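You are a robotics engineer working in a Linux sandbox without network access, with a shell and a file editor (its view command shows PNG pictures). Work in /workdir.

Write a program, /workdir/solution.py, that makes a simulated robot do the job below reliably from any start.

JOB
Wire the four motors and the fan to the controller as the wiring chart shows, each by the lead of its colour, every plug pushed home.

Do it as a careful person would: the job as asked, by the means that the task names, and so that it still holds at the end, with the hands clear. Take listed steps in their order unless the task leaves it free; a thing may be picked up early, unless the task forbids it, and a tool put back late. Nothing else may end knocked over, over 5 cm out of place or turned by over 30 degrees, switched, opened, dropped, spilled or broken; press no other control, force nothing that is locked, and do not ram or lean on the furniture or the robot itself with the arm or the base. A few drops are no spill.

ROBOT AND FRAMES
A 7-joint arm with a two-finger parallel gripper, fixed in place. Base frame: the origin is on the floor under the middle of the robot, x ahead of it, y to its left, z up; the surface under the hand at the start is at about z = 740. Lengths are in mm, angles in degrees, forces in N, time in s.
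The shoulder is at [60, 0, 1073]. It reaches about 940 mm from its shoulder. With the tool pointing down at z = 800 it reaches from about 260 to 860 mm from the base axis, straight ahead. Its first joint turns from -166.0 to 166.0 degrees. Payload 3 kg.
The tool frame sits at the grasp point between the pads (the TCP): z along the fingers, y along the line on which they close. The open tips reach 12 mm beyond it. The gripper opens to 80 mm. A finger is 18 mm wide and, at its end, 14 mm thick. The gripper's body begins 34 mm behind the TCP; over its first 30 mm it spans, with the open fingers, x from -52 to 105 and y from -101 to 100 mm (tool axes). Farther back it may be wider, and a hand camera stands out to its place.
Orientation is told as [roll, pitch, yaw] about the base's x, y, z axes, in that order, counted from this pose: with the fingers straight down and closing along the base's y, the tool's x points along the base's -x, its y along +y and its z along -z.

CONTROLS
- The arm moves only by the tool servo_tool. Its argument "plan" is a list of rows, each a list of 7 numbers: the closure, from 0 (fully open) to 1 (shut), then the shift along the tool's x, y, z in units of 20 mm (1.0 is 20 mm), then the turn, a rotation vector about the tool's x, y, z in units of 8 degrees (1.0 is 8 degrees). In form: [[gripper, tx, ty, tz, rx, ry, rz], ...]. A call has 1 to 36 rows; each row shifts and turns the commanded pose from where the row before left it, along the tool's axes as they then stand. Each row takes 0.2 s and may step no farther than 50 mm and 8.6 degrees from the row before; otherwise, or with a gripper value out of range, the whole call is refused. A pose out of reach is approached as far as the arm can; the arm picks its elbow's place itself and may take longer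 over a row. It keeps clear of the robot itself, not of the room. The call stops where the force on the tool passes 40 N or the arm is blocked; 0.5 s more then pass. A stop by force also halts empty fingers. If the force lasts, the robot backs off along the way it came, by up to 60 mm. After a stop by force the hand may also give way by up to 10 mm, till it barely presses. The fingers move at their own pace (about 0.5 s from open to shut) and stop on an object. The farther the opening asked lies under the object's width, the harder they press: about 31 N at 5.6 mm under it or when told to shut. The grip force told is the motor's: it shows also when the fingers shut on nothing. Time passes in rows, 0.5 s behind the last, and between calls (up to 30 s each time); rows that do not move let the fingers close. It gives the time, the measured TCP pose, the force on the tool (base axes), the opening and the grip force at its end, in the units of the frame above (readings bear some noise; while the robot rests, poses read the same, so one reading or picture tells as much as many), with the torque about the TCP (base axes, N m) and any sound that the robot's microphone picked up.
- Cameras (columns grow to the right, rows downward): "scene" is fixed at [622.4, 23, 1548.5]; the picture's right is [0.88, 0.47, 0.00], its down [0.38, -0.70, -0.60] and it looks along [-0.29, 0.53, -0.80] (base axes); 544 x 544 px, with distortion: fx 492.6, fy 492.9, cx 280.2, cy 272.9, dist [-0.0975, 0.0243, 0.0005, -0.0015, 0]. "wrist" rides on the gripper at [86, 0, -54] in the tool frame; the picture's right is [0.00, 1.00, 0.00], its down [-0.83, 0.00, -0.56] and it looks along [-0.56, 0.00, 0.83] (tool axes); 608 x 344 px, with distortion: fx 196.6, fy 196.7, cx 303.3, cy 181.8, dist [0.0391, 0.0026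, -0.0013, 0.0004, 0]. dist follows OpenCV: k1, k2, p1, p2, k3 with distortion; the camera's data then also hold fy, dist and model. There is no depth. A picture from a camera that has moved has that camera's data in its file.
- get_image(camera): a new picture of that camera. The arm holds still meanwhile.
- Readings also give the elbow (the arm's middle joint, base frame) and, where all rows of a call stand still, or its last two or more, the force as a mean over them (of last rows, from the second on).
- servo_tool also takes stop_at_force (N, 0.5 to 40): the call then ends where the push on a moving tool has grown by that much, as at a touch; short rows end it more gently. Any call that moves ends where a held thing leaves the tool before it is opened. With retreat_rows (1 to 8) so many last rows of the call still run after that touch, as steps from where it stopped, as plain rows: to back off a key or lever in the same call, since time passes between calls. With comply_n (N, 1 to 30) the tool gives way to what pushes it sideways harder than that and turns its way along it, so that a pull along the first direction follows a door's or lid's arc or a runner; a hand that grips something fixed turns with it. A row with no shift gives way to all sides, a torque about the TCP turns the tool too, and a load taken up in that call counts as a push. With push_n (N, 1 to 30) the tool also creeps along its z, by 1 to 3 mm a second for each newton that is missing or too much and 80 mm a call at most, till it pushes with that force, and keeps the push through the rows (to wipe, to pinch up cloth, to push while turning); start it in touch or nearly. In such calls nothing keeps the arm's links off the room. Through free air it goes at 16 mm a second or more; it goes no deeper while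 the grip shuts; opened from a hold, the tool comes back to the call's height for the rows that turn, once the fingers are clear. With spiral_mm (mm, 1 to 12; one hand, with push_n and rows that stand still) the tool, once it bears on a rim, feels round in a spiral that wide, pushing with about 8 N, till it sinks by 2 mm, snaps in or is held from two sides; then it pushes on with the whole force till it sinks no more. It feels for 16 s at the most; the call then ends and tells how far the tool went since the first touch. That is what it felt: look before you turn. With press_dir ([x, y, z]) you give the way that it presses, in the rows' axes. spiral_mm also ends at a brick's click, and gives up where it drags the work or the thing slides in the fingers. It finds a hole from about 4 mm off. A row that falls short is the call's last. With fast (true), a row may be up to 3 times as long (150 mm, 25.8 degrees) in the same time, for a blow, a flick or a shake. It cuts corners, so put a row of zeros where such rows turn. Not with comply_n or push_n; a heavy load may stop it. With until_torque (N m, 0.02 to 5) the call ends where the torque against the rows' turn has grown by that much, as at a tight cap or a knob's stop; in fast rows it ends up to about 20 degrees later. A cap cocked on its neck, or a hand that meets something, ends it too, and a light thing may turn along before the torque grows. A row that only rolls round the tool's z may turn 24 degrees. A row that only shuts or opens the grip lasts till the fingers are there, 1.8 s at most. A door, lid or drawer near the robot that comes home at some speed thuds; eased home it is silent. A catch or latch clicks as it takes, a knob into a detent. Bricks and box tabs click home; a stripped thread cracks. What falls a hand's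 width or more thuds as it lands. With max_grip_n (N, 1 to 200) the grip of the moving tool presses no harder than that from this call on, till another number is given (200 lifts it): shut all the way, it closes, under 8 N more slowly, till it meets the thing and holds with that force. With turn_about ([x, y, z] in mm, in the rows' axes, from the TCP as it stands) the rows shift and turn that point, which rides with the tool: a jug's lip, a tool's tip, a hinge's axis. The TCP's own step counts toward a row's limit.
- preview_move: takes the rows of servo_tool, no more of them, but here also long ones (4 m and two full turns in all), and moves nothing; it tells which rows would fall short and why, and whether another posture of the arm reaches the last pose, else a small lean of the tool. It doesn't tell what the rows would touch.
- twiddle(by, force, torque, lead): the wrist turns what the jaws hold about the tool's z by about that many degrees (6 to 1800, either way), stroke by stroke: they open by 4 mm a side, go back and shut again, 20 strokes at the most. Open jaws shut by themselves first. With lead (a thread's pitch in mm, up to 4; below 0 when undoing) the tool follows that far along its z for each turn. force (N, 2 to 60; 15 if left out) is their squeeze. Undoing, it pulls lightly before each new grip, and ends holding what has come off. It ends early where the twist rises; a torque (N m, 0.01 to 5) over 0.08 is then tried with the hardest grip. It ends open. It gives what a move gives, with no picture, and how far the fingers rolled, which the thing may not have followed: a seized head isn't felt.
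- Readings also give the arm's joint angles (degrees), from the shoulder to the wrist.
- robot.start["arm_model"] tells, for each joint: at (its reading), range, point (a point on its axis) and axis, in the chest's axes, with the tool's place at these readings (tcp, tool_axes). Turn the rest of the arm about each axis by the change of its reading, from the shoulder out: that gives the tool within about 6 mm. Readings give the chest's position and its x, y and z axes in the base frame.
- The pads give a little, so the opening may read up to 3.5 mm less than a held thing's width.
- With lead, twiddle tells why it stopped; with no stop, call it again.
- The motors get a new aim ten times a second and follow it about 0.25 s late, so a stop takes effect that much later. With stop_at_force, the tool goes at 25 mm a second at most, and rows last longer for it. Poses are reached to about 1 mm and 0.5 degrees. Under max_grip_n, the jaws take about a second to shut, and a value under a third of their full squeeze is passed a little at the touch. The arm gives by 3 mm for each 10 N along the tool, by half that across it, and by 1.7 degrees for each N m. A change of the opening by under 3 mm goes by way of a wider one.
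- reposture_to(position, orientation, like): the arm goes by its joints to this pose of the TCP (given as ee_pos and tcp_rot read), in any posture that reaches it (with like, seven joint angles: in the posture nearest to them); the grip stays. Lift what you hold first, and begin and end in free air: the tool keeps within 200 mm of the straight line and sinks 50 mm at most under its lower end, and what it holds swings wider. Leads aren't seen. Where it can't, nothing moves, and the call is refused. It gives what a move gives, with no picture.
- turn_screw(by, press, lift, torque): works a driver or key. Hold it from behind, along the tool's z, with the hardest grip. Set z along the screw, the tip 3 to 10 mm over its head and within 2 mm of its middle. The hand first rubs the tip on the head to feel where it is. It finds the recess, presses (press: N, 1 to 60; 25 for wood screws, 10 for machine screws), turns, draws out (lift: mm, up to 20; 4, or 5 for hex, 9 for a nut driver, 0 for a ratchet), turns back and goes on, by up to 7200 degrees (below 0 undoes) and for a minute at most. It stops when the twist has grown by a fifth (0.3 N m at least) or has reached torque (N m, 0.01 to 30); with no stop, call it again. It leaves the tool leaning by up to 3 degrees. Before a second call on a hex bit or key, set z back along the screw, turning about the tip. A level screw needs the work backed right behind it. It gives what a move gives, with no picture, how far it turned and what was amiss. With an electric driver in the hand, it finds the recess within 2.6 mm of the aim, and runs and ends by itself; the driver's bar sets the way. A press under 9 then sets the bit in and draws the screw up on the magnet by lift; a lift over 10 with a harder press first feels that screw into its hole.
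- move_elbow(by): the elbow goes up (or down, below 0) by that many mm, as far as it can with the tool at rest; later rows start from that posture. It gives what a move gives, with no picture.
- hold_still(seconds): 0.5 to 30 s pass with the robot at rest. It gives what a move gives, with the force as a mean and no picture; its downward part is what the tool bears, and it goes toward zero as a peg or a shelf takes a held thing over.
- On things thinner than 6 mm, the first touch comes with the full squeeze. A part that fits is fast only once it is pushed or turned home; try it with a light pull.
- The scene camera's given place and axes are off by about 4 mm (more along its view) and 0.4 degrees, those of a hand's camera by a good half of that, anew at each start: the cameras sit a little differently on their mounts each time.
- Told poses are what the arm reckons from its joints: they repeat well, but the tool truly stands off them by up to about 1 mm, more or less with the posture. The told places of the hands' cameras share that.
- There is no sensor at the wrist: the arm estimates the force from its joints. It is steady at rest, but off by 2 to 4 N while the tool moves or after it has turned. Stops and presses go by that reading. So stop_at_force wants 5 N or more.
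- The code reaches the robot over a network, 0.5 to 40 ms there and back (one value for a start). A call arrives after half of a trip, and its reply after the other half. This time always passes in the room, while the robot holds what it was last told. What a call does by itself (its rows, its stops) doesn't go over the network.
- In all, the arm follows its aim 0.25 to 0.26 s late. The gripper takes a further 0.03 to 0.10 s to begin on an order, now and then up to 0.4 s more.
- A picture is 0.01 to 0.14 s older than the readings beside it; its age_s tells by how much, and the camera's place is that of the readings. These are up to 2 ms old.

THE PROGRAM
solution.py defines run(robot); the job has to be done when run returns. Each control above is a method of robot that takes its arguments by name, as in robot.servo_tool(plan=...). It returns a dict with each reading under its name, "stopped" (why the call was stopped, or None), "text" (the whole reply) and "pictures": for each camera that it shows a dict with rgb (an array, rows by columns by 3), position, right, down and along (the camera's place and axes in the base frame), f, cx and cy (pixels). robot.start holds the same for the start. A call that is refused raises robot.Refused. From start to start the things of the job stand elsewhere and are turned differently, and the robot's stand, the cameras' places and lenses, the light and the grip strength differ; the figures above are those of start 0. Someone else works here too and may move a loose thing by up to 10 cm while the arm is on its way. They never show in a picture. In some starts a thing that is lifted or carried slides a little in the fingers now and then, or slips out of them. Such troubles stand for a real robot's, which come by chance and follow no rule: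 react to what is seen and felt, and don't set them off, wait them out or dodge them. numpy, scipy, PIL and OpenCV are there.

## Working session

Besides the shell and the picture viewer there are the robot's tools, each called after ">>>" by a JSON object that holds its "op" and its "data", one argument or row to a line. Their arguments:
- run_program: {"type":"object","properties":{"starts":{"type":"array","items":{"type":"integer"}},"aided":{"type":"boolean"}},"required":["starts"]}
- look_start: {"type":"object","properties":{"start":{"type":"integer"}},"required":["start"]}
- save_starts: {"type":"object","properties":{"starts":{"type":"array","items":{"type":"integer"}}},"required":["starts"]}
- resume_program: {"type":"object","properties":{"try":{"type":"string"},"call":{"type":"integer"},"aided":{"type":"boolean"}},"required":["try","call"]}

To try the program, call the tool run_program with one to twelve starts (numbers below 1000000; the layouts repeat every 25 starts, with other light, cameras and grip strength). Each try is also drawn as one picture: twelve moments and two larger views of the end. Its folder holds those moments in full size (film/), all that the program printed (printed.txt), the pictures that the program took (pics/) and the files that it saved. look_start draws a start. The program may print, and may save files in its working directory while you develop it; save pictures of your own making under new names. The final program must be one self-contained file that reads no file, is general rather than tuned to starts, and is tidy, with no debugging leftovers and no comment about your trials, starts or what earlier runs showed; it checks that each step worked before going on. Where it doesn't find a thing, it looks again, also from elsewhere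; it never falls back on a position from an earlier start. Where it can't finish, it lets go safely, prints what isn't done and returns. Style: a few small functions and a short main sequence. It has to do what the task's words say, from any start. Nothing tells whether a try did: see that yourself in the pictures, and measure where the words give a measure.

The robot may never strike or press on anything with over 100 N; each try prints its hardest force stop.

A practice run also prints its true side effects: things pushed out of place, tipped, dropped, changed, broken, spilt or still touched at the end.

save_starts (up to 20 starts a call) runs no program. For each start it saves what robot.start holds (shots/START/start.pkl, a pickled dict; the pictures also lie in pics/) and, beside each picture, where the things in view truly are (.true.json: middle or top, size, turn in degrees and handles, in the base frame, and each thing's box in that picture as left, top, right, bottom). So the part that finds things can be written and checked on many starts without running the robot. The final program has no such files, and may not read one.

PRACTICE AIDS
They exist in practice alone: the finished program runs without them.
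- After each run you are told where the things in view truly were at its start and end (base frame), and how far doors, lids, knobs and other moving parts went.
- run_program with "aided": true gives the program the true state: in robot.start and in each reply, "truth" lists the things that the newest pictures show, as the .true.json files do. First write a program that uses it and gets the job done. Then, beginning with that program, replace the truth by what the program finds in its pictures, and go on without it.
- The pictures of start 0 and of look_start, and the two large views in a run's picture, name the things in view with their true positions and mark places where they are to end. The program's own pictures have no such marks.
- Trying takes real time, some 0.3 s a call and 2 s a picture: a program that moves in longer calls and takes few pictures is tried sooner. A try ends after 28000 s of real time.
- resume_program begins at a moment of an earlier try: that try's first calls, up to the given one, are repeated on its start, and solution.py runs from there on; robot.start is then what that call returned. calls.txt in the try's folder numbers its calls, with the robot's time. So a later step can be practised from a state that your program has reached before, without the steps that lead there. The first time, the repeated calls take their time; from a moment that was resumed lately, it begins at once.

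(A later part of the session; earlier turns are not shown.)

View /workdir/tmp/a.png

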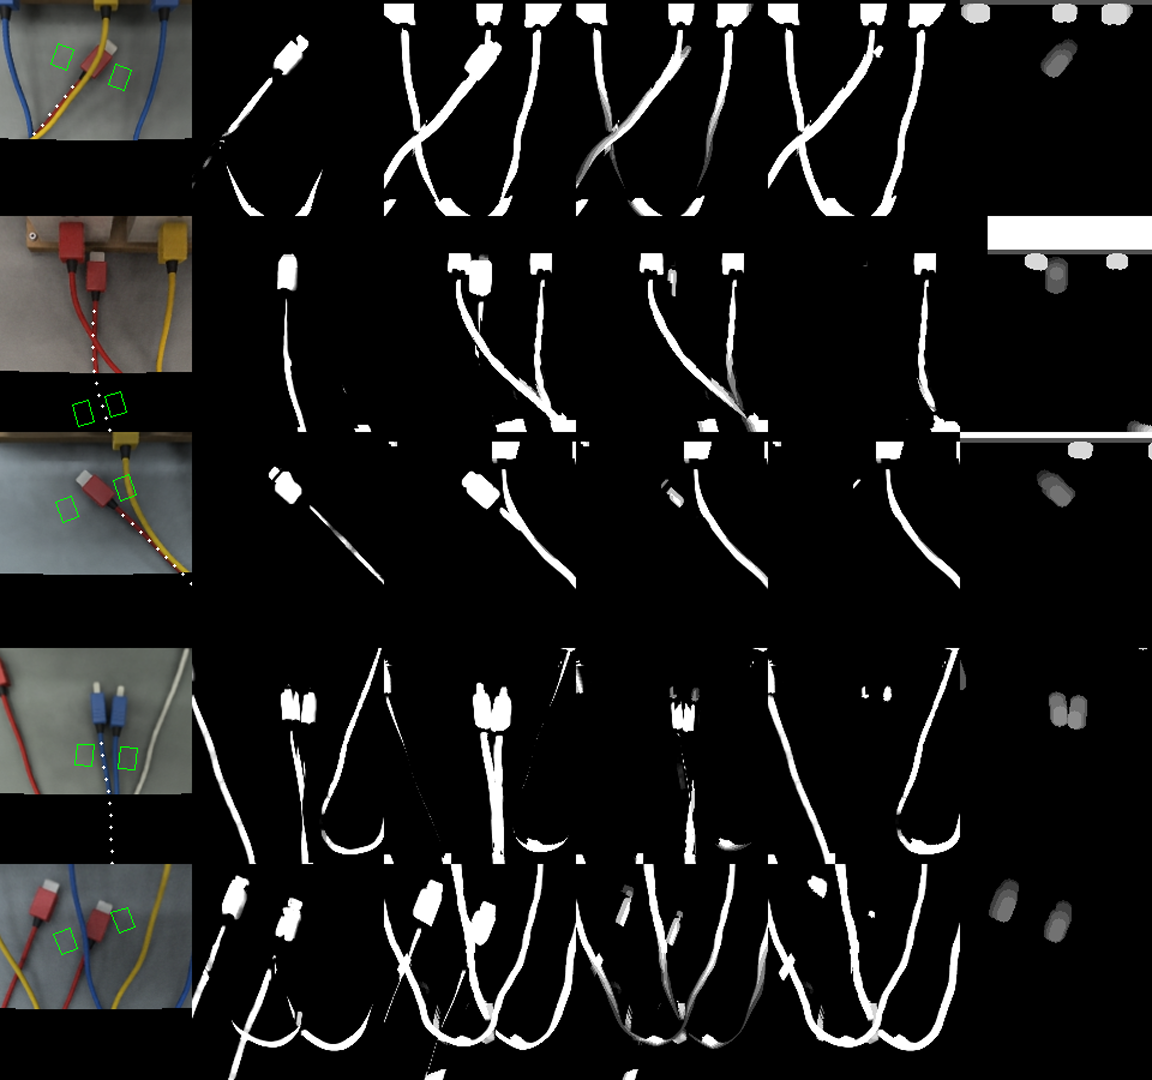

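```bash
cd /workdir && wc -l main.py dev.py rl.py && cat main.py
```

```text
  626 main.py
   60 dev.py
   31 rl.py
  717 total
"""Wires the motor test rig: finds the rig and the plugs in pictures and pushes each plug home.

Places are in the rig's frame: u along its front, v into it, z up from the bench, with the
origin under the controller's middle port. A heading of 0 faces the rig.
"""
import itertools
import warnings
from collections import Counter, namedtuple
from functools import lru_cache

import cv2
import numpy as np
from scipy import ndimage
from scipy.optimize import least_squares
from scipy.spatial.transform import Rotation

# The wiring chart: the u of the two sockets that each lead joins. Wide loops go in before those that lie over them.
WIRING = {"red": (-285, 0), "yellow": (-217, -80), "blue": (-149, -40), "white": (40, 210), "green": (80, 142)}
SOCKETS = {u: colour for colour, both in WIRING.items() for u in both}
HOUSINGS = (-285, -217, -149, 142, 210)
TABLE, SOCKET_Z, HOME_V, SAFE_Z = 740.0, 36.0, -11.0, 105.0
BENCH = np.array([[-520.0, -360.0], [520.0, -8.0]])
TINTS = {"red": (1.6, 0.68, 0.68), "yellow": (1.95, 1.64, 0.54), "blue": (0.64, 0.84, 1.3), "green": (0.51, 0.95, 0.58)}
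KINDS = [*TINTS, "white", "black"]
TURNS = range(-180, 180, 10)
LEVELS = np.arange(2, 36, 4)
PAD_CORNER = np.array([9.0, 49.5, 9.0])
X, Y, Z = np.eye(3)
DOWN = np.diag([-1.0, 1.0, -1.0])

Plug = namedtuple("Plug", "score colour place heading")
Grasp = namedtuple("Grasp", "cost place heading lean opening")


# Geometry

def turn(*degrees):
    return Rotation.from_euler("xyz", degrees, degrees=True).as_matrix()


def upright(heading=0.0, lean=0.0):
    """Tool axes with the fingers down, leaning towards the heading, and the camera behind."""
    return turn(0, -lean, 90 + heading) @ DOWN


def ahead(heading):
    return np.array([-np.sin(np.radians(heading)), np.cos(np.radians(heading)), 0.0])


def lattice(low, high, z, cell=1.0):
    u, v = np.meshgrid(np.arange(low[0], high[0], cell), np.arange(low[1], high[1], cell))
    return np.dstack([u, v, 0 * u + z])


def ramp(value, zero, one):
    return np.clip((value - zero) / (one - zero), 0, 1)


# Pictures

class Picture:
    def __init__(self, data):
        self.rgb = data["rgb"].astype(np.float32)
        self.place = np.array(data["position"], float)
        self.axes = np.array([data["right"], data["down"], data["along"]], float).T
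        self.focal = np.array([data["f"], data.get("fy", data["f"])])
        self.centre = np.array([data["cx"], data["cy"]])
        self.dist = np.array(data.get("dist", np.zeros(5)), float)

    def moved(self, place, axes):
        other = object.__new__(Picture)
        other.__dict__ = dict(self.__dict__, place=place, axes=axes)
        return other

    def mounted(self, offset):
        return self.moved(self.place + self.axes @ offset[:3], self.axes @ turn(*offset[3:]))

    def within(self, origin, axes):
        return self.moved((self.place - origin) @ axes, axes.T @ self.axes)

    def project(self, points):
        c = (points - self.place) @ self.axes
        depth = np.maximum(c[..., 2], np.hypot(c[..., 0], c[..., 1]) / 2 + 1e-6)
        x, y = c[..., 0] / depth, c[..., 1] / depth
        k1, k2, p1, p2, k3 = self.dist
        r = x * x + y * y
        bent = [x * k + 2 * p1 * x * y + p2 * (r + 2 * x * x), y * k + p1 * (r + 2 * y * y) + 2 * p2 * x * y]
        return np.stack(bent, -1) * self.focal + self.centre

    def sample(self, points, image=None):
        image = self.rgb if image is None else image
        return cv2.remap(image, np.float32(self.project(points)), None, cv2.INTER_LINEAR, borderValue=[np.nan] * 4)


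class View:
    """A wrist picture without the fingers, its colours told relative to the bench nearby."""

    def __init__(self, pic):
        self.pic, self.rgb = pic, cv2.GaussianBlur(pic.rgb, (0, 0), 0.5)
        self.rgb[int(pic.centre[1] + 0.23 * pic.focal[1]):] = np.nan
        bench = pic.sample(lattice(*BENCH, 0, 5), self.rgb)
        self.bench = np.nanmedian(bench[10:, 40:-40], (0, 1))
        light = (bench / self.bench).mean(-1)
        nearest = ndimage.distance_transform_edt(np.isnan(light), return_distances=False, return_indices=True)
        self.light = ndimage.median_filter(light[tuple(nearest)], 15)

    def kinds(self, points):
        """How much each point looks like each of KINDS, from 0 to 1; NaN where it is out of sight."""
        light = cv2.remap(self.light, np.float32((points[..., :2] - BENCH[0]) / 5), None, cv2.INTER_LINEAR,
                          borderMode=cv2.BORDER_REPLICATE)
        rgb = self.pic.sample(points, self.rgb) / self.bench / light[..., None]
        grey = rgb.mean(-1)
        chroma = rgb - grey[..., None]
        strength = np.linalg.norm(chroma, axis=-1) + 1e-6
        layers = []
        for colour in TINTS.values():
            tint = np.float32(colour - np.mean(colour))
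            share = chroma @ tint / (tint @ tint)
            layers.append(ramp(share, 0.25, 0.6) * ramp(share * np.linalg.norm(tint) / strength, 0.8, 0.9))
        neutral = ramp(strength, 0.3, 0.15)
        return np.stack(layers + [ramp(grey, 1.12, 1.42) * neutral, ramp(grey, 0.75, 0.45) * neutral], -1)


def seen(views, points, merge=np.nanmean):
    with warnings.catch_warnings():
        warnings.simplefilter("ignore")
        return np.float32(np.nan_to_num(merge([view.kinds(points) for view in views], 0)))


# The arm

class Hand:
    def __init__(self, robot):
        self.robot, self.reading = robot, robot.start
        self.origin, self.axes, self.mount = np.zeros(3), np.eye(3), np.zeros(6)
        self.width = robot.start["opening"]
        self.aim = self.pose()

    def pose(self):
        return (self.reading["ee_pos"] - self.origin) @ self.axes, self.axes.T @ turn(*self.reading["tcp_rot"]) @ DOWN

    def work_at(self, rig):
        place, axes = self.origin + self.axes @ self.aim[0], self.axes @ self.aim[1]
        self.origin, self.axes = rig[:3], turn(0, 0, rig[3])
        self.aim = (place - self.origin) @ self.axes, self.axes.T @ axes

    def run(self, rows, **options):
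        closure = float(np.clip(1 - self.width / 80, 0, 1))
        self.reading = self.robot.servo_tool(plan=[[closure, *map(float, row)] for row in rows], **options)
        place, axes = self.pose()
        if self.reading["stopped"] or "push_n" in options or np.linalg.norm(place - self.aim[0]) > 4:
            self.aim = place, axes
        return not self.reading["stopped"]

    def move(self, *poses, step=35, **options):
        """Goes through the poses in straight lines; tells whether nothing stopped it."""
        rows, aims, (last, last_axes) = [], [], self.aim
        for place, axes in poses:
            shift, spin = place - last, Rotation.from_matrix(last_axes.T @ axes).as_rotvec(degrees=True)
            count = int(max(np.linalg.norm(shift) / step, np.linalg.norm(spin) / 8)) + 1
            for _ in range(count):
                rows.append(np.r_[shift @ last_axes / 20, spin / 8] / count)
                last = last + shift / count
                last_axes = last_axes @ Rotation.from_rotvec(spin / count, degrees=True).as_matrix()
                aims.append((last, last_axes))
        for first in range(0, len(rows), 36):
            self.aim = aims[first:first + 36][-1]
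            if not self.run(rows[first:first + 36], **options):
                return False
        return True

    def shift(self, by, **options):
        return self.move((self.aim[0] + by, self.aim[1]), **options)

    def travel(self, place, axes):
        """Rises clear of the rig, then goes to the pose."""
        here, here_axes = self.aim
        rise = [(np.r_[here[:2], SAFE_Z], here_axes)] * int(here[2] < SAFE_Z - 5)
        return self.move(*rise, (np.array(place, float), axes), step=45)

    def grip(self, width):
        self.width = width
        self.run([np.zeros(6)])
        return self.reading["opening"]

    def picture(self, camera="wrist"):
        return Picture(self.robot.get_image(camera=camera)["pictures"][camera])

    def look(self):
        return self.picture().mounted(self.mount).within(self.origin, self.axes)

    def view_from(self, place, lean):
        self.travel(place, upright(0, lean))
        return View(self.look())


# Finding the rig

def search_rig(pic):
    """Rough place and turn of the rig: white housings beside a dark controller, on a wooden board."""
    cells = np.arange(-1300, 1300, 3.0)
    layers = np.dstack([np.log(pic.sample(lattice((-1300, -1300), (1300, 1300), TABLE + z, 3)) + 15) @ np.float32(mix)
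                        for z, mix in ((63, [1 / 3] * 3), (7, [1, 0, -1]))])
    layers = np.where(np.isfinite(layers), layers, np.nanmedian(layers, (0, 1)))
    grid = lattice((-900, 300), (900, 1050), 0, 4)[..., :2]

    def band(image, u, v, width, depth):
        return np.roll(cv2.blur(image, (width // 4 + 1, depth // 4 + 1)), (-round(v / 4), -round(u / 4)), (0, 1))

    best = (-1.0,)
    for yaw in np.arange(0, 360, 1.5):
        spots = grid @ turn(0, 0, yaw)[:2, :2].T
        top, wood = cv2.split(cv2.remap(layers, np.float32((spots - cells[0]) / 3), None, cv2.INTER_LINEAR))
        dark = band(top, 0, 44, 192, 32)
        white = [band(top, u, 8, 48, 8) for u in HOUSINGS]
        gaps = [band(top, u, 8, 0, 8) for u in (-251, -183, 176)]
        board = [band(wood, u, -6, 176, 4) - band(wood, u, -26, 176, 12) for u in (-220, -40, 140)]
        cues = [(np.min(white[:3], 0) - dark) / 0.7, (np.mean(white[3:], 0) - dark) / 0.7,
                (np.mean(white, 0) - np.mean(gaps, 0)) / 0.8, np.min(board, 0) / 0.25]
        score = np.prod(np.clip(cues, 0, 1), 0)[:, 90:-90]
        row, column = np.unravel_index(score.argmax(), score.shape)
        best = max(best, (score[row, column], *spots[row, column + 90], TABLE, yaw))
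    return best[0], np.array(best[1:])


def spot(pic, centre, right, up, size, is_dark, reach):
    """Pixel and match of a flat dark pattern that lies within reach of the centre."""
    cell = 0.25
    a, b = np.meshgrid(*[np.arange(-s - reach, s + reach + cell / 2, cell) for s in size])
    patch = np.nan_to_num(pic.sample(centre + a[..., None] * right + b[..., None] * up).mean(-1), nan=128)
    n = round(reach / cell)
    pattern = cv2.GaussianBlur(np.float32(~is_dark(a, b)), (0, 0), 2.5)[n:-n, n:-n]
    score = np.nan_to_num(cv2.matchTemplate(patch, pattern, cv2.TM_CCOEFF_NORMED))
    row, column = np.unravel_index(score.argmax(), score.shape)
    return pic.project(centre + cell * ((column - n) * right + (row - n) * up)), score[row, column]


def fit_rig(pics, in_tool, guess):
    """The rig's pose and the wrist camera's offset, from the sockets and the corners of the open pads."""
    state = prior = np.r_[guess, np.zeros(6)]
    spread = np.array([10, 10, 2, 2, 4, 4, 4, 0.25, 0.25, 0.25])

    def socket(state, u):
        return state[:3] + turn(0, 0, state[3]) @ [u, 0, SOCKET_Z]

    def misfit(state):
        errors = [(pic.mounted(state[4:]).project(socket(state, u)) - pixel) / 1.2 for pic, u, pixel in sockets]
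        errors += [(in_tool.mounted(state[4:]).project(corner) - pixel) / 0.25 for corner, pixel in pads]
        return np.concatenate(errors + [(state - prior) / spread])

    for reach in (18, 6, 3):
        along, inward, _ = turn(0, 0, state[3]).T
        sockets, pads = [], []
        for pic, u in itertools.product(pics, HOUSINGS):
            sight = socket(state, u) - pic.place
            if np.linalg.norm(sight) < min(260, sight @ inward / 0.45):
                pixel, score = spot(pic.mounted(state[4:]), socket(state, u), along, Z, (11, 6),
                                    lambda a, b: (abs(a) < 6.7) & (abs(b) < 3), reach)
                sockets += [(pic, u, pixel)] * int(score > 0.85)
        for side in (-1, 1):
            corner = PAD_CORNER * [1, side, 1] - 3 * Z
            pixel, score = spot(in_tool.mounted(state[4:]), corner, side * Y, Z, (4, 6),
                                lambda a, b: (a < 0) & (b < 3), min(reach, 12))
            pads += [(corner, pixel)] * int(score > 0.8)
        state = least_squares(misfit, state, loss="soft_l1").x
    if len({u for _, u, _ in sockets}) >= 4 and len(pads) == 2 and np.median(abs(misfit(state))) < 1:
        return state


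def locate_rig(hand):
    """Sets the hand's frame to the rig's; tells whether that worked."""
    hand.width = 80
    score, guess = search_rig(Picture(hand.robot.start["pictures"]["scene"]))
    for _ in range(3):
        hand.work_at(guess)
        hand.travel((0, -120, 250), upright())
        pics = []
        for u, v, z, heading, lean in ((190, -60, 100, 0, 5), (110, -90, 110, -25, 10),
                                       (-160, -90, 110, 25, 10), (-230, -60, 100, 0, 5)):
            hand.move((np.array([u, v, z]), upright(heading, lean)))
            pics.append(hand.picture())
        in_tool = pics[-1].within(hand.reading["ee_pos"], hand.axes @ hand.pose()[1])
        in_tool.rgb = np.max([pic.rgb for pic in pics], 0)
        state = fit_rig(pics, in_tool, guess)
        if state is not None:
            hand.work_at(state[:4])
            hand.mount = state[4:]
            return True
    return False


# Finding the plugs

def stencil(is_white, heading, half, cell):
    """Weights on the plug's own colour, on white and on black: body, metal nose, black sleeve and cable."""
    across, along, _ = np.moveaxis(lattice((-32, -32), (33, 33), 0, cell) @ turn(0, 0, heading), -1, 0)

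    def patch(back, front, inner, outer):
        area = ramp(np.minimum(along - back, front - along), -1.5, 1.5)
        area = area * ramp(np.minimum(abs(across) - inner, outer - abs(across)), -1.5, 1.5)
        return area / area.sum()

    nose, sleeve = patch(13, 20, -9, half - 3), patch(-20, -14, -9, 2.5)
    own = patch(-13, 11, -9, half) + 0.15 * patch(-31, -23, -9, 2) - 0.2 * sleeve - 0.2 * nose * (not is_white)
    own -= 0.4 * patch(-13, 11, half + 1, half + 7) + 0.3 * patch(-24, -15, 4, half + 3) + 0.3 * patch(22, 28, -9, half)
    return np.ravel([own, 0.3 * nose, 0.3 * sleeve]) / (1.75 if half == 8 else 1.9)


@lru_cache(None)
def stencils(is_white, cell):
    return np.float32([stencil(is_white, heading, half, cell) for heading in TURNS for half in (8, 5.5)])


def find_plugs(views, colour, low, high, heights, cell):
    """Plugs of this colour, flat or on edge, with their middle between low and high; the surest first."""
    found, size = [], 64 // cell + 1
    for z in heights:
        layer = seen(views, lattice(np.add(low, -32), np.add(high, 32), z + 2.5, cell))
        layer = layer[..., [KINDS.index(colour), -2, -1]]
        windows = np.lib.stride_tricks.sliding_window_view(layer, (size, size), (0, 1))
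        thick = ndimage.gaussian_filter(layer[..., 0], 4 / cell)[size // 2:-(size // 2), size // 2:-(size // 2)]
        for row, column in np.argwhere(thick > 0.55):
            scores = stencils(colour == "white", cell) @ windows[row, column].ravel() - 0.003 * (z - heights[0])
< truncated lines 330-340 >
...om home, by its black sleeve; None if no plug shows there."""
    gaps = np.arange(-4, 10, 0.25)

    def strip(back, front, z, half):
        points = lattice((u - half, back), (u + half + 0.1, front), z).reshape(-1, 3) - np.outer(gaps, Y)[:, None]
        return seen([view], points)[..., [KINDS.index(SOCKETS[u]), -1]].mean(1).T

    step = (strip(-23, -19, 39.5, 1) - strip(-28, -24, 39, 1)).T @ [0.5, -0.5]
    best = step.argmax()
    return gaps[best] if step[best] > 0.4 and strip(-23, -12, 41.5, 5)[0, best] > 0.6 else None


def inspect(hand, plug):
    """Looks at the plug from three sides; gives those views and the plug as they show it, or None."""
    u, v, _ = plug.place
    views = [hand.view_from((u + du, min(v + dv, 10), SAFE_Z), -5) for du, dv in ((-75, -10), (0, 45), (75, -10))]
    found = find_plugs(views, plug.colour, (u - 25, v - 25), (u + 25, v + 25), [5.5, 9, 13, 18, 24, 31], 1)
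    return views, min(found, key=lambda other: np.linalg.norm(other.place - plug.place) - 100 * other.score, default=None)


# Choosing the next plug

def room(colour, place):
    """Distance from the loops that the leads before this one make once they are plugged in."""
    distances = [np.inf]
    for left, right in list(WIRING.values())[:list(WIRING).index(colour)]:
        depth = 30 + np.sqrt(175 ** 2 - (right - left) ** 2 / 4)
        loop = np.float32([(left, 0), (left, -75), ((left + right) / 2, -depth), (right, -75), (right, 0)])
        distances.append(-cv2.pointPolygonTest(loop, (float(place[0]), float(place[1])), True))
    return min(distances)


def choose_job(view, home, tries):
    """The plug to take next and its socket (None to move it out of the way), or None if no needed plug shows."""
    jobs = []
    for rank, (colour, both) in enumerate(WIRING.items()):
        sockets = [u for u in both if u not in home]
        plugs = find_plugs([view], colour, (-420, -330), (400, -10), [5.5, 16], 2)[:len(sockets)] if sockets else []
        for i, plug in enumerate(sorted(plugs, key=lambda plug: plug.place[0])):
            u = sockets[i] if len(plugs) == len(sockets) else min(sockets, key=lambda u: abs(u - plug.place[0]))
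            across, along, _ = ([u, 0, 0] - plug.place) @ turn(0, 0, plug.heading)
            opens = across * (1 if u == both[1] else -1) - 0.5 * along
            jobs.append(((tries[u] // 4, 1, rank, tries[u] // 2, -opens), plug, u))
            if room(colour, plug.place) < 32 and tries[colour] < 3 and len(sockets) == 2:
                if any(other not in home for other in list(SOCKETS)[:2 * rank]):
                    jobs.append(((0, 0, rank, 0, room(colour, plug.place)), plug, None))
    return min(jobs, key=lambda job: job[0])[1:] if jobs else None


# Planning a grasp

def underside(opening):
    """Points on the underside of the hand, in tool axes."""
    def face(x, y, z):
        return lattice((x[0], y[0]), (x[1] + 0.1, y[1] + 0.1), z, 4.5).reshape(-1, 3)

    finger = [face((-9, 9), (opening / 2, opening / 2 + 13.5), 12) + [0, 0.33 * rise, -rise] for rise in (0, 12, 24)]
    rim = [face((x, x), (-101, 103), -34) for x in (-30, 30)] + [face((-30, 30), (y, y), -34) for y in (-101, 101)]
    return np.vstack(finger + [part * [1, -1, 1] for part in finger] + rim
                     + [face((-52, -52), (-20, 21), -42), face((95, 95), (-35, 37), -46)])


def carve(views, points):
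    """How surely each point holds each lead: all views show something there, and most that lead's colour."""
    layers = np.array([view.kinds(points)[..., :5] for view in views])
    sighted = np.isfinite(layers[..., :1])
    layers = ndimage.maximum_filter(np.nan_to_num(layers), (1, 3, 3, 1))
    filled = np.where(sighted, layers.max(-1, keepdims=True), 1).min(0)
    return ramp(filled, 0.3, 0.8) * ramp(layers.sum(0) / np.maximum(sighted.sum(0), 1), 0.5, 0.7)


class Surroundings:
    """Maps of what lies and hangs round a plug, and the grasps that they leave."""

    def __init__(self, hand, views, plug, home, failed):
        self.plug, self.failed, self.low = plug, failed, plug.place[:2] - 150
        self.anchors = home & set(WIRING[plug.colour])
        x, y, _ = hand.origin + hand.axes @ plug.place
        self.midway = np.degrees(np.arctan2(y, x) - np.arctan2(hand.axes[1, 1], hand.axes[0, 1])) + 45
        cells = lattice(self.low, self.low + 299.5, 0)
        u, v = cells[..., 0], cells[..., 1]
        filled = np.array([carve(views, cells + z * Z) for z in LEVELS]) * (v < -6)[..., None]
        self.own, every = filled[..., KINDS.index(plug.colour)], filled.max(-1)
        nose = np.linalg.norm((cells - plug.place - 17 * ahead(plug.heading))[..., :2], axis=-1) < 11
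        others = np.delete(filled, KINDS.index(plug.colour), -1).max(-1) * ~(nose & (LEVELS < plug.place[2] + 9)[:, None, None])
        self.lying, self.raised = every[0], every[2:].max(0)
        self.foreign = others.max(0)
        self.hanging = np.max((others + self.own * (LEVELS > plug.place[2] + 14)[:, None, None]).clip(0, 1)
                              * ramp(LEVELS, 10, 26)[:, None, None], 0)
        disc = cv2.getStructuringElement(cv2.MORPH_ELLIPSE, (11, 11))
        solid = [ndimage.binary_opening(layer > 0.5, disc) * z for layer, z in zip(every[1:], LEVELS[1:])]
        rig = [((u > -326) & (u < 252) & (v > front)) * top for front, top in ((-8, 13), (-4, 71), (25, 86))]
        self.rig = np.max(rig + [((abs(u - socket) < 11) & (v > -38)) * 44 for socket in home], 0)
        self.height = np.maximum(self.rig, np.max(solid, 0))

    def at(self, layer, points):
        column, row = np.clip(np.round(points[..., :2] - self.low), 0, 299).astype(int).T
        return layer[row, column]

    def fits(self, height, points):
        return np.all(self.at(height, points) <= np.maximum(points[:, 2], 0))

    def tail(self):
        """Places and headings along the plug's own cable, from its sleeve backwards."""
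        def fit(bend, rise):
            line = place + np.outer(range(2, 20), rise * Z - ahead(heading + bend))
            cells = (line - np.r_[self.low, LEVELS[0]]) / [1, 1, 4]
            return ndimage.map_coordinates(self.own, cells.T[::-1], order=1, mode="nearest").mean()

        heading = self.plug.heading
        place = self.plug.place - 20 * ahead(heading)
        for _ in range(11):
            bend, rise = max(itertools.product(range(-24, 25, 4), (-0.3, -0.1, 0, 0.2, 0.4)),
                             key=lambda way: fit(*way) - 0.003 * abs(way[0]) - 0.2 * abs(way[1] + 0.2))
            if fit(bend, rise) < 0.3:
                return
            heading += bend
            place = np.maximum(place + 10 * (rise * Z - ahead(heading)), [-np.inf, -np.inf, 2])
            yield place, heading

    def grasps(self, middle, heading, tip_z, openings, base):
        """Grasps about a point that the hand has room for, costed by the cables in the fingers' way."""
        for opening, lean, skew in itertools.product(openings, (6, 14, 22), range(-40, 41, 10)):
            facing = (heading + skew + 180) % 360 - 180
            if abs(facing - self.midway) > 140 or abs(facing) > 170:
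                continue
            axes, flat = upright(facing, lean), turn(0, 0, facing)
            pad, gap, span = (lattice((left, -deep), (right + 0.1, deep + 0.1), 0, 2).reshape(-1, 3) @ flat.T
                              for left, right, deep in ((opening / 2, opening / 2 + 14, 10), (-opening / 2, opening / 2, 10),
                                                        (-opening / 2 - 21, opening / 2 + 21, 14)))
            shape = underside(opening) @ axes.T
            for aside in (0, -3, 3):
                centre = middle + aside * flat[:, 0]
                place = np.r_[(centre - 9 * axes[:, 2])[:2], tip_z - shape[:, 2].min()]
                if self.fits(self.height, place + shape):
                    pads = centre + np.vstack([pad, -pad])
                    cost = base + 6 * self.at(self.raised, pads).mean() + 4 * self.at(self.lying, pads).mean()
                    cost += 20 * self.at(self.foreign, centre + gap).mean() + 60 * self.at(self.hanging, centre + span).mean()
                    cost += (skew / 45) ** 2 + lean / 60 + abs(aside) / 25 + abs(opening - 30) / 80
                    cost += sum(2 * ramp(np.linalg.norm(place - old.place) + abs(facing - old.heading) / 3, 20, 5)
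                                for old in self.failed)
                    yield Grasp(cost, place, facing, lean, opening)

    def best_grasp(self):
        """The safest grasp, on the plug's body or else on its cable; None if the hand has no room for any."""
        plug = self.plug
        body = [self.grasps(plug.place - back * ahead(plug.heading), plug.heading, max(0.8, plug.place[2] - 7),
                            (26, 31, 37), abs(back - 5) / 15) for back in (5, 2, 8)]
        tail = [self.grasps(place, heading, max(-0.5, place[2] - 8), (14, 22), 2 + i / 8)
                for i, (place, heading) in enumerate(self.tail())]
        return min(itertools.chain(*body, *tail), key=lambda grasp: grasp.cost, default=None)

    def clear_spot(self, grasp):
        """A pose for the hand that takes the plug to where the bench is free and will stay so."""
        crowd = ndimage.gaussian_filter(np.maximum(self.foreign / 2 + self.hanging, self.height > 0), 14)
        strung = ndimage.gaussian_filter(self.hanging, 10)
        heading = grasp.heading - np.clip(grasp.heading, -25, 25)
        axes, options = upright(heading, grasp.lean), []
        for distance, way in itertools.product(range(40, 150, 15), range(0, 360, 15)):
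            place = grasp.place + distance * ahead(way)
            plug = place + turn(0, 0, heading - grasp.heading) @ (self.plug.place - grasp.place)
            cost = 10 * self.at(crowd, plug) + 10 * self.at(strung, np.linspace(grasp.place, place, 12)).max()
            cost += 4 * ramp(room(self.plug.colour, plug), 60, -20) + distance / 200 + max(0, abs(plug[1] + 140) - 50) / 20
            cost += sum(max(0, np.hypot(plug[0] - u, plug[1]) - 270) for u in self.anchors) / 10
            cost += 9 * (not self.fits(self.rig, place + underside(30) @ axes.T)) + max(0, abs(plug[0] + 30) - 310) / 10
            options.append((cost, place))
        return min(options, key=lambda option: option[0])[1], axes


# Handling

def take(hand, grasp):
    """Comes down on the grasp and shuts; gives the opening, or None if the fingers didn't get there."""
    axes = upright(grasp.heading, grasp.lean)
    hand.width = grasp.opening
    if not (hand.travel(np.r_[grasp.place[:2], SAFE_Z], axes) and hand.move((grasp.place + 30 * Z, axes), step=25)):
        return None
    if not hand.move((grasp.place, axes), step=5, stop_at_force=9):
        hand.shift(0.5 * Z)
    return hand.grip(0) if hand.pose()[0][2] < grasp.place[2] + 6 else None


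def set_down(hand, place, axes):
    """Carries what is held level to above the place, lowers it and lets go."""
    if hand.reading["opening"] > 1.5 and hand.move((np.r_[place[:2], hand.aim[0][2]], axes), step=15):
        hand.move((place + 1.5 * Z, axes), step=5, stop_at_force=8)
    hand.grip(max(24, hand.reading["opening"] + 8))


def topple(hand, side):
    """Pushes a plug that stands on edge between the fingers over onto its flat."""
    hand.grip(40)
    hand.shift(8 * Z)
    hand.shift(30 * side * hand.aim[1][:, 1], step=5, stop_at_force=10)


def push(hand, **options):
    hand.run([np.zeros(6)] * 6, push_n=20, press_dir=[float(x) for x in Y @ hand.aim[1]], **options)
    return "snap" in hand.reading["text"]


def press_home(hand, u, gap):
    """Takes a plug that stands in its socket afresh and pushes it in; tells whether one was there."""
    axes = upright(0, 6)
    hand.grip(28)
    there = hand.move((np.array([u, HOME_V - 7 - gap, SOCKET_Z + 8]), axes), step=5, stop_at_force=9)
    there = there and 13 < hand.grip(0) < 17.5
    if there:
        push(hand)
    hand.grip(23)
    return there


def insert(hand, u, lean, held):
    """Pushes the held plug, its middle at held in tool axes, into the socket; tells whether it is in."""
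    axes = upright(0, lean)
    goal = np.array([u, HOME_V, SOCKET_Z]) - axes @ held
    if not hand.move((np.r_[hand.aim[0][:2], goal[2] + 20], hand.aim[1]), (goal + [0, -45, 20], axes),
                     (goal + [0, -25, 3], axes), (goal - 15 * Y, axes), step=20):
        return False
    hand.look()
    if push(hand, spiral_mm=4):
        hand.grip(23)
        return True
    gap = goal[1] - hand.pose()[0][1]
    return gap < 5.5 and press_home(hand, u, max(gap, 2))


def work_on(hand, view, plug, u, home, failed):
    """One go at a plug: into socket u if it can be had squarely, else to a better place. Tells whether it is in."""
    views, plug = inspect(hand, plug)
    around = plug and Surroundings(hand, views + [view], plug, home, failed)
    grasp = around and around.best_grasp()
    if grasp is None:
        return False
    failed.append(grasp)
    opening = take(hand, grasp)
    if opening is None:
        return False
    on_body = grasp.opening > 22
    if on_body and 8.5 < opening < 13:
        topple(hand, (-1) ** len(failed))
        return False
    if on_body and 13 < opening < 17.5 and u is not None and grasp.cost < 5:
        place, axes = hand.pose()
        if insert(hand, u, grasp.lean, (plug.place - place) @ axes * [1, 0, 1]):
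            return True
        hand.shift([0, -30, 15])
    else:
        hand.shift((16 if on_body else 10) * Z)
    set_down(hand, *around.clear_spot(grasp))
    return False


def check_seats(hand):
    """Looks closely at all the sockets and pushes their plugs home; gives the sockets that hold one."""
    gaps = {}
    for group in ((-285, -217, -149), (-80, -40, 0, 40), (80, 142, 210)):
        view = hand.view_from((np.mean(group), -10, SAFE_Z), -5)
        gaps.update({u: seat(view, u) for u in group})
    home = set()
    for u, gap in gaps.items():
        if gap is not None:
            hand.travel((u, HOME_V - 7, SAFE_Z), upright(0, 6))
            hand.shift([0, 0, 65 - SAFE_Z])
            home |= {u} if press_home(hand, u, max(gap, 0)) else set()
    return home


def run(robot):
    hand = Hand(robot)
    if not locate_rig(hand):
        print("Not done: the rig was not found, so nothing is wired.")
        return
    home, tries, failed = set(), Counter(), []
    for _ in range(32):
        view = hand.view_from((-30, -115, 250), -14)
        home = {u for u in home if seat(view, u) is not None}
        if len(home) == 10:
            home = check_seats(hand)
            if len(home) == 10:
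                break
            continue
        job = choose_job(view, home, tries)
        if job is None:
            break
        plug, u = job
        tries[plug.colour if u is None else u] += 1
        if work_on(hand, view, plug, u, home, failed):
            home.add(u)
            failed.clear()
    hand.view_from((-30, -115, 250), -14)
```

```bash
cd /workdir && cat dev.py rl.py t4.py; ls; ls runs
```

```text
# ---- development logging only ----
import pickle as _pk
np.set_printoptions(suppress=True, linewidth=250, precision=1)
_LOG, _S = [], {"truth": None, "line": []}
def _plugs(h):
    tr = _S["truth"] or []; tr = tr["things"] if isinstance(tr, dict) else tr
    return [(t["name"].split()[0], (np.array(t["centre"]) - h.origin) @ h.axes, (t["yaw"] - 315 + 90) % 180 - 90, t["tilt"], t["foot_top_z"][1] - t["foot_top_z"][0]) for t in tr if t["name"].endswith(" plug")]
def _near(h, c, p):
    return min([t for t in _plugs(h) if t[0] == c], key=lambda t: np.linalg.norm(t[1] - p), default=None)
def _i(a): return ",".join("%.0f" % x for x in np.atleast_1d(a))
def _f(a): return ",".join("%.1f" % x for x in np.atleast_1d(a))
def _say(s): _S["line"].append(s)
def _picture(self, camera="wrist"):
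    import sys
    shot = self.robot.get_image(camera=camera); _S["truth"] = shot.get("truth"); _S["n"] = _S.get("n", 0) + 1
    f = sys._getframe(1); tag = []
    while f and len(tag) < 4: tag.append(f.f_code.co_name); f = f.f_back
    _LOG.append(dict(kind="pic", tag=tag, camera=camera, truth=shot.get("truth"), reading={k: v for k, v in self.reading.items() if k not in ("pictures", "truth")}, origin=self.origin, axes=self.axes, mount=self.mount))
    return Picture(shot["pictures"][camera])
Hand.picture = _picture
_run0 = Hand.run
def _hrun(self, rows, **o):
    r = _run0(self, rows, **o); st = self.reading["stopped"]; _S["calls"] = _S.get("calls", 0) + 1
    _LOG.append(dict(kind="run", opts=o, text=self.reading["text"], pose=self.pose(), width=self.width))
    if st and "push_n" not in o: _say("STOP(%s@%s)" % ("touch" if "as much as" in st else "40N" if "40 N" in st else st[15:75], _i(self.pose()[0])))
    if "push_n" in o: _say("push(%s %s)" % ("snap" if "snap" in self.reading["text"] else "no" + str(st or "")[17:35], _i(self.pose()[0])))
    return r
Hand.run = _hrun
def _wrap(name, after, owner=None):
    f = getattr(owner, name) if owner else globals().get(name)
    if f is None: return
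    def g(*a, **k):
        r = f(*a, **k); after(r, *a); return r
    setattr(owner, name, g) if owner else globals().__setitem__(name, g)
def _a_inspect(r, h, p0):
    p = r[1]; _S["plug"] = p
    if p is None: return _say("lost %s" % _i(p0.place))
    t = _near(h, p.colour, p.place)
    _say("%s h%d s%.2f" % (_i(p.place), p.heading, p.score) + (" err %s/%d" % (_i(p.place - t[1]), (p.heading - t[2] + 90) % 180 - 90) + (" t%d/%d" % t[3:] if t[3:] != (90, 11) else "") if t else ""))
_wrap("inspect", _a_inspect)
_g = lambda tag: lambda r, s, *a: _say(tag + ("-" if r is None else "%.1f(k%d l%d o%d)" % (r.cost, (r.heading - s.plug.heading + 180) % 360 - 180, r.lean, r.opening)))
_wrap("best_grasp", _g("G"), Surroundings)
_wrap("seat", lambda r, v, u: (r is None or v.pic.place[2] < 250) and _say("seat%d=%s" % (u, r)))
_wrap("check_seats", lambda r, h: (_S["out"].append("check " + " ".join(_S["line"]).replace("push(nosnap: ", "(").replace("seat", "")), _S["res"].append("[%d]" % len(r)), _S.update(line=[])))
_wrap("take", lambda r, h, g: _say("take %s dz%.1f" % (r, h.pose()[0][2] - g.place[2])))
_wrap("set_down", lambda r, h, p, a: _say("down " + _i(p)))
_wrap("topple", lambda r, *a: _say("topple"))
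def _a_work(r, h, view, plug, u, *a):
    line = "c%d p%d %s>%s %s %s" % (_S["calls"] + _S["n"], _S["n"], plug.colour[0], u, " ".join(_S["line"]), "OK" if r else "--"); _S["line"] = []
    _S.setdefault("out", []).append(line); _S.setdefault("res", []).append(plug.colour[0].upper() if r else plug.colour[0] + ("'" if u is None else ""))
_wrap("work_on", _a_work)
_main = run
def run(robot):
    import time; t = time.process_time()
    try: _main(robot)
    finally:
        _pk.dump(_LOG, open("log.pkl", "wb")); open("steps.txt", "w").write("\n".join(_S.get("out", []) + [" ".join(_S["line"])]) + "\n")
        print("".join(_S.get("res", [])), "cpu %.0f" % (time.process_time() - t))
from lib import *
import main as M
np.set_printoptions(suppress=True,linewidth=200,precision=1)
def load(name):
    d=f'/workdir/runs/{name}'; L=pickle.load(open(d+'/log.pkl','rb')); P=[l for l in L if l['kind']=='pic']
    F=sorted(f for f in glob.glob(d+'/pics/*.png') if not os.path.basename(f).startswith('000_'))
    assert len(F)==len(P),(len(F),len(P))
    for i,(p,f) in enumerate(zip(P,F)): p['file']=f; p['n']=i+1
    return L,P
def rgb(p): return np.array(Image.open(p['file']).convert('RGB'))[::-1,::-1].copy()
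def pic(p): return M.Picture(loadpic(p['file'])).mounted(p['mount']).within(p['origin'],p['axes'])
def plugs(p):
    tr=p['truth'] or []; tr=tr['things'] if isinstance(tr,dict) else tr
    return [(t['name'].split()[0],(np.array(t['centre'])-p['origin'])@p['axes'],(t['yaw']-315+90)%180-90,t['tilt'],t['foot_top_z'][1]-t['foot_top_z'][0]) for t in tr if t['name'].endswith(' plug')]
def sheet(name,ns,k=1,cols=2,out='a'):
    L,P=load(name); ims=[]
    for n in ns:
        im=rgb(P[n-1]); im=cv2.resize(im,None,fx=k,fy=k,interpolation=cv2.INTER_AREA); cv2.putText(im,str(n),(3,18),0,.6,(255,255,0),2); ims.append(im)
    save(grid(ims,cols),out)
def lost(name):
    L,P=load(name); state={}; ev=[]
    for p in P[4:]:
        T=plugs(p)
        for c,us in M.WIRING.items():
            own=[t for t in T if t[0]==c]
            for u in us:
                m=[t for t in own if abs(t[1][0]-u)<4 and abs(t[1][2]-36)<4 and t[1][1]>-13.5]
                if m: state[u]=p['n']
                elif u in state and (len(own)==2 or any(np.linalg.norm(t[1]-[u,-10,36])<20 for t in own)):
                    ev.append(f'{c}{u} out between p{state.pop(u)} and p{p["n"]}')
    return ev,len(state)
from rl import *
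import time
class H: pass
ims=[]
for name,n,c,pl in (('010_start11',30,'red',(-87,-53,5.5,-40)),('010_start20',30,'red',(-268,-25,5.5,0)),('010_start3',30,'red',(-236,-48,5.5,50)),('010_start2',5,'blue',(-30,-124,9,10)),('010_start0',25,'red',(-130,-89,5.5,-20))):
    L,P=load(name); V=[M.View(pic(p)) for p in P[n-1:n+3]]; h=H(); h.origin,h.axes=P[n]['origin'],P[n]['axes']; t=time.time()
    S=M.Surroundings(h,V,M.Plug(1,c,np.array(pl[:3],float),pl[3]),set(),[]); g=S.best_grasp(); print(g,S.midway,g and S.clear_spot(g)[0],time.time()-t)
    G=M.lattice(S.low+[70,20],S.low+[230,200],0)
    top=np.uint8(np.nan_to_num(V[2].pic.sample(G+[0,0,8])))
    for p,_ in S.tail(): cv2.circle(top,tuple(np.int32(p[:2]-S.low-[70,20]).tolist()),1,(255,255,255),-1)
    if g:
      for sg in (-1,1): cv2.polylines(top,[np.int32([(g.place+M.turn(0,0,g.heading)@[sg*(g.opening/2+a),b,0])[:2]-S.low-[70,20] for a,b in ((0,-9),(14,-9),(14,9),(0,9))])],True,(0,255,0))
    row=[top]+[np.uint8(255*np.dstack([m[20:200,70:230]]*3).clip(0,1)) for m in (S.lying,S.raised,S.hanging,S.foreign,S.height/40)]
    ims+=[r[::-1] for r in row]
save(grid(ims,6),'a',1.2)
arm0.txt
ba.py
ba2.py
ba3.py
coarse.py
core.py
data.py
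dev.py
exp1.py
exp_head.py
hand0.py
ih.py
lib.py
main.py
pics
rl.py
runs
see.py
shots
solution.py
ss.py
start0
t1.py
t2.py
t3.py
t4.py
tmp
003_start2
004_start0
005_start0
006_start0
006_start1
006_start14
006_start2
006_start20
006_start21
006_start3
006_start4
006_start5
006_start6
006_start7
006_start9
007_start0
007_start11
007_start3
008_start3
009_start2
009_start20
010_start0
010_start11
010_start14
010_start2
010_start20
010_start3
```

```bash
cd /workdir && sed -n 326,345p main.py; cat main.py dev.py > solution.py; python -c "import ast;ast.parse(open('solution.py').read())"
```

```text
            found.append(Plug(scores.max(), colour, place, TURNS[scores.argmax() // 2]))
    plugs = []
    for plug in sorted(found, key=lambda plug: -plug.score):
        if plug.score > 0.5 and all(np.linalg.norm((plug.place - other.place)[:2]) > 13 for other in plugs):
            plugs.append(plug)
    return plugs


def seat(view, u):
    """How far the plug at this socket stands out from home, by its black sleeve; None if no plug shows there."""
    gaps = np.arange(-4, 10, 0.25)

    def strip(back, front, z, half):
        points = lattice((u - half, back), (u + half + 0.1, front), z).reshape(-1, 3) - np.outer(gaps, Y)[:, None]
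        return seen([view], points)[..., [KINDS.index(SOCKETS[u]), -1]].mean(1).T

    step = (strip(-23, -19, 39.5, 1) - strip(-28, -24, 39, 1)).T @ [0.5, -0.5]
    best = step.argmax()
    return gaps[best] if step[best] > 0.4 and strip(-23, -12, 41.5, 5)[0, best] > 0.6 else None
```

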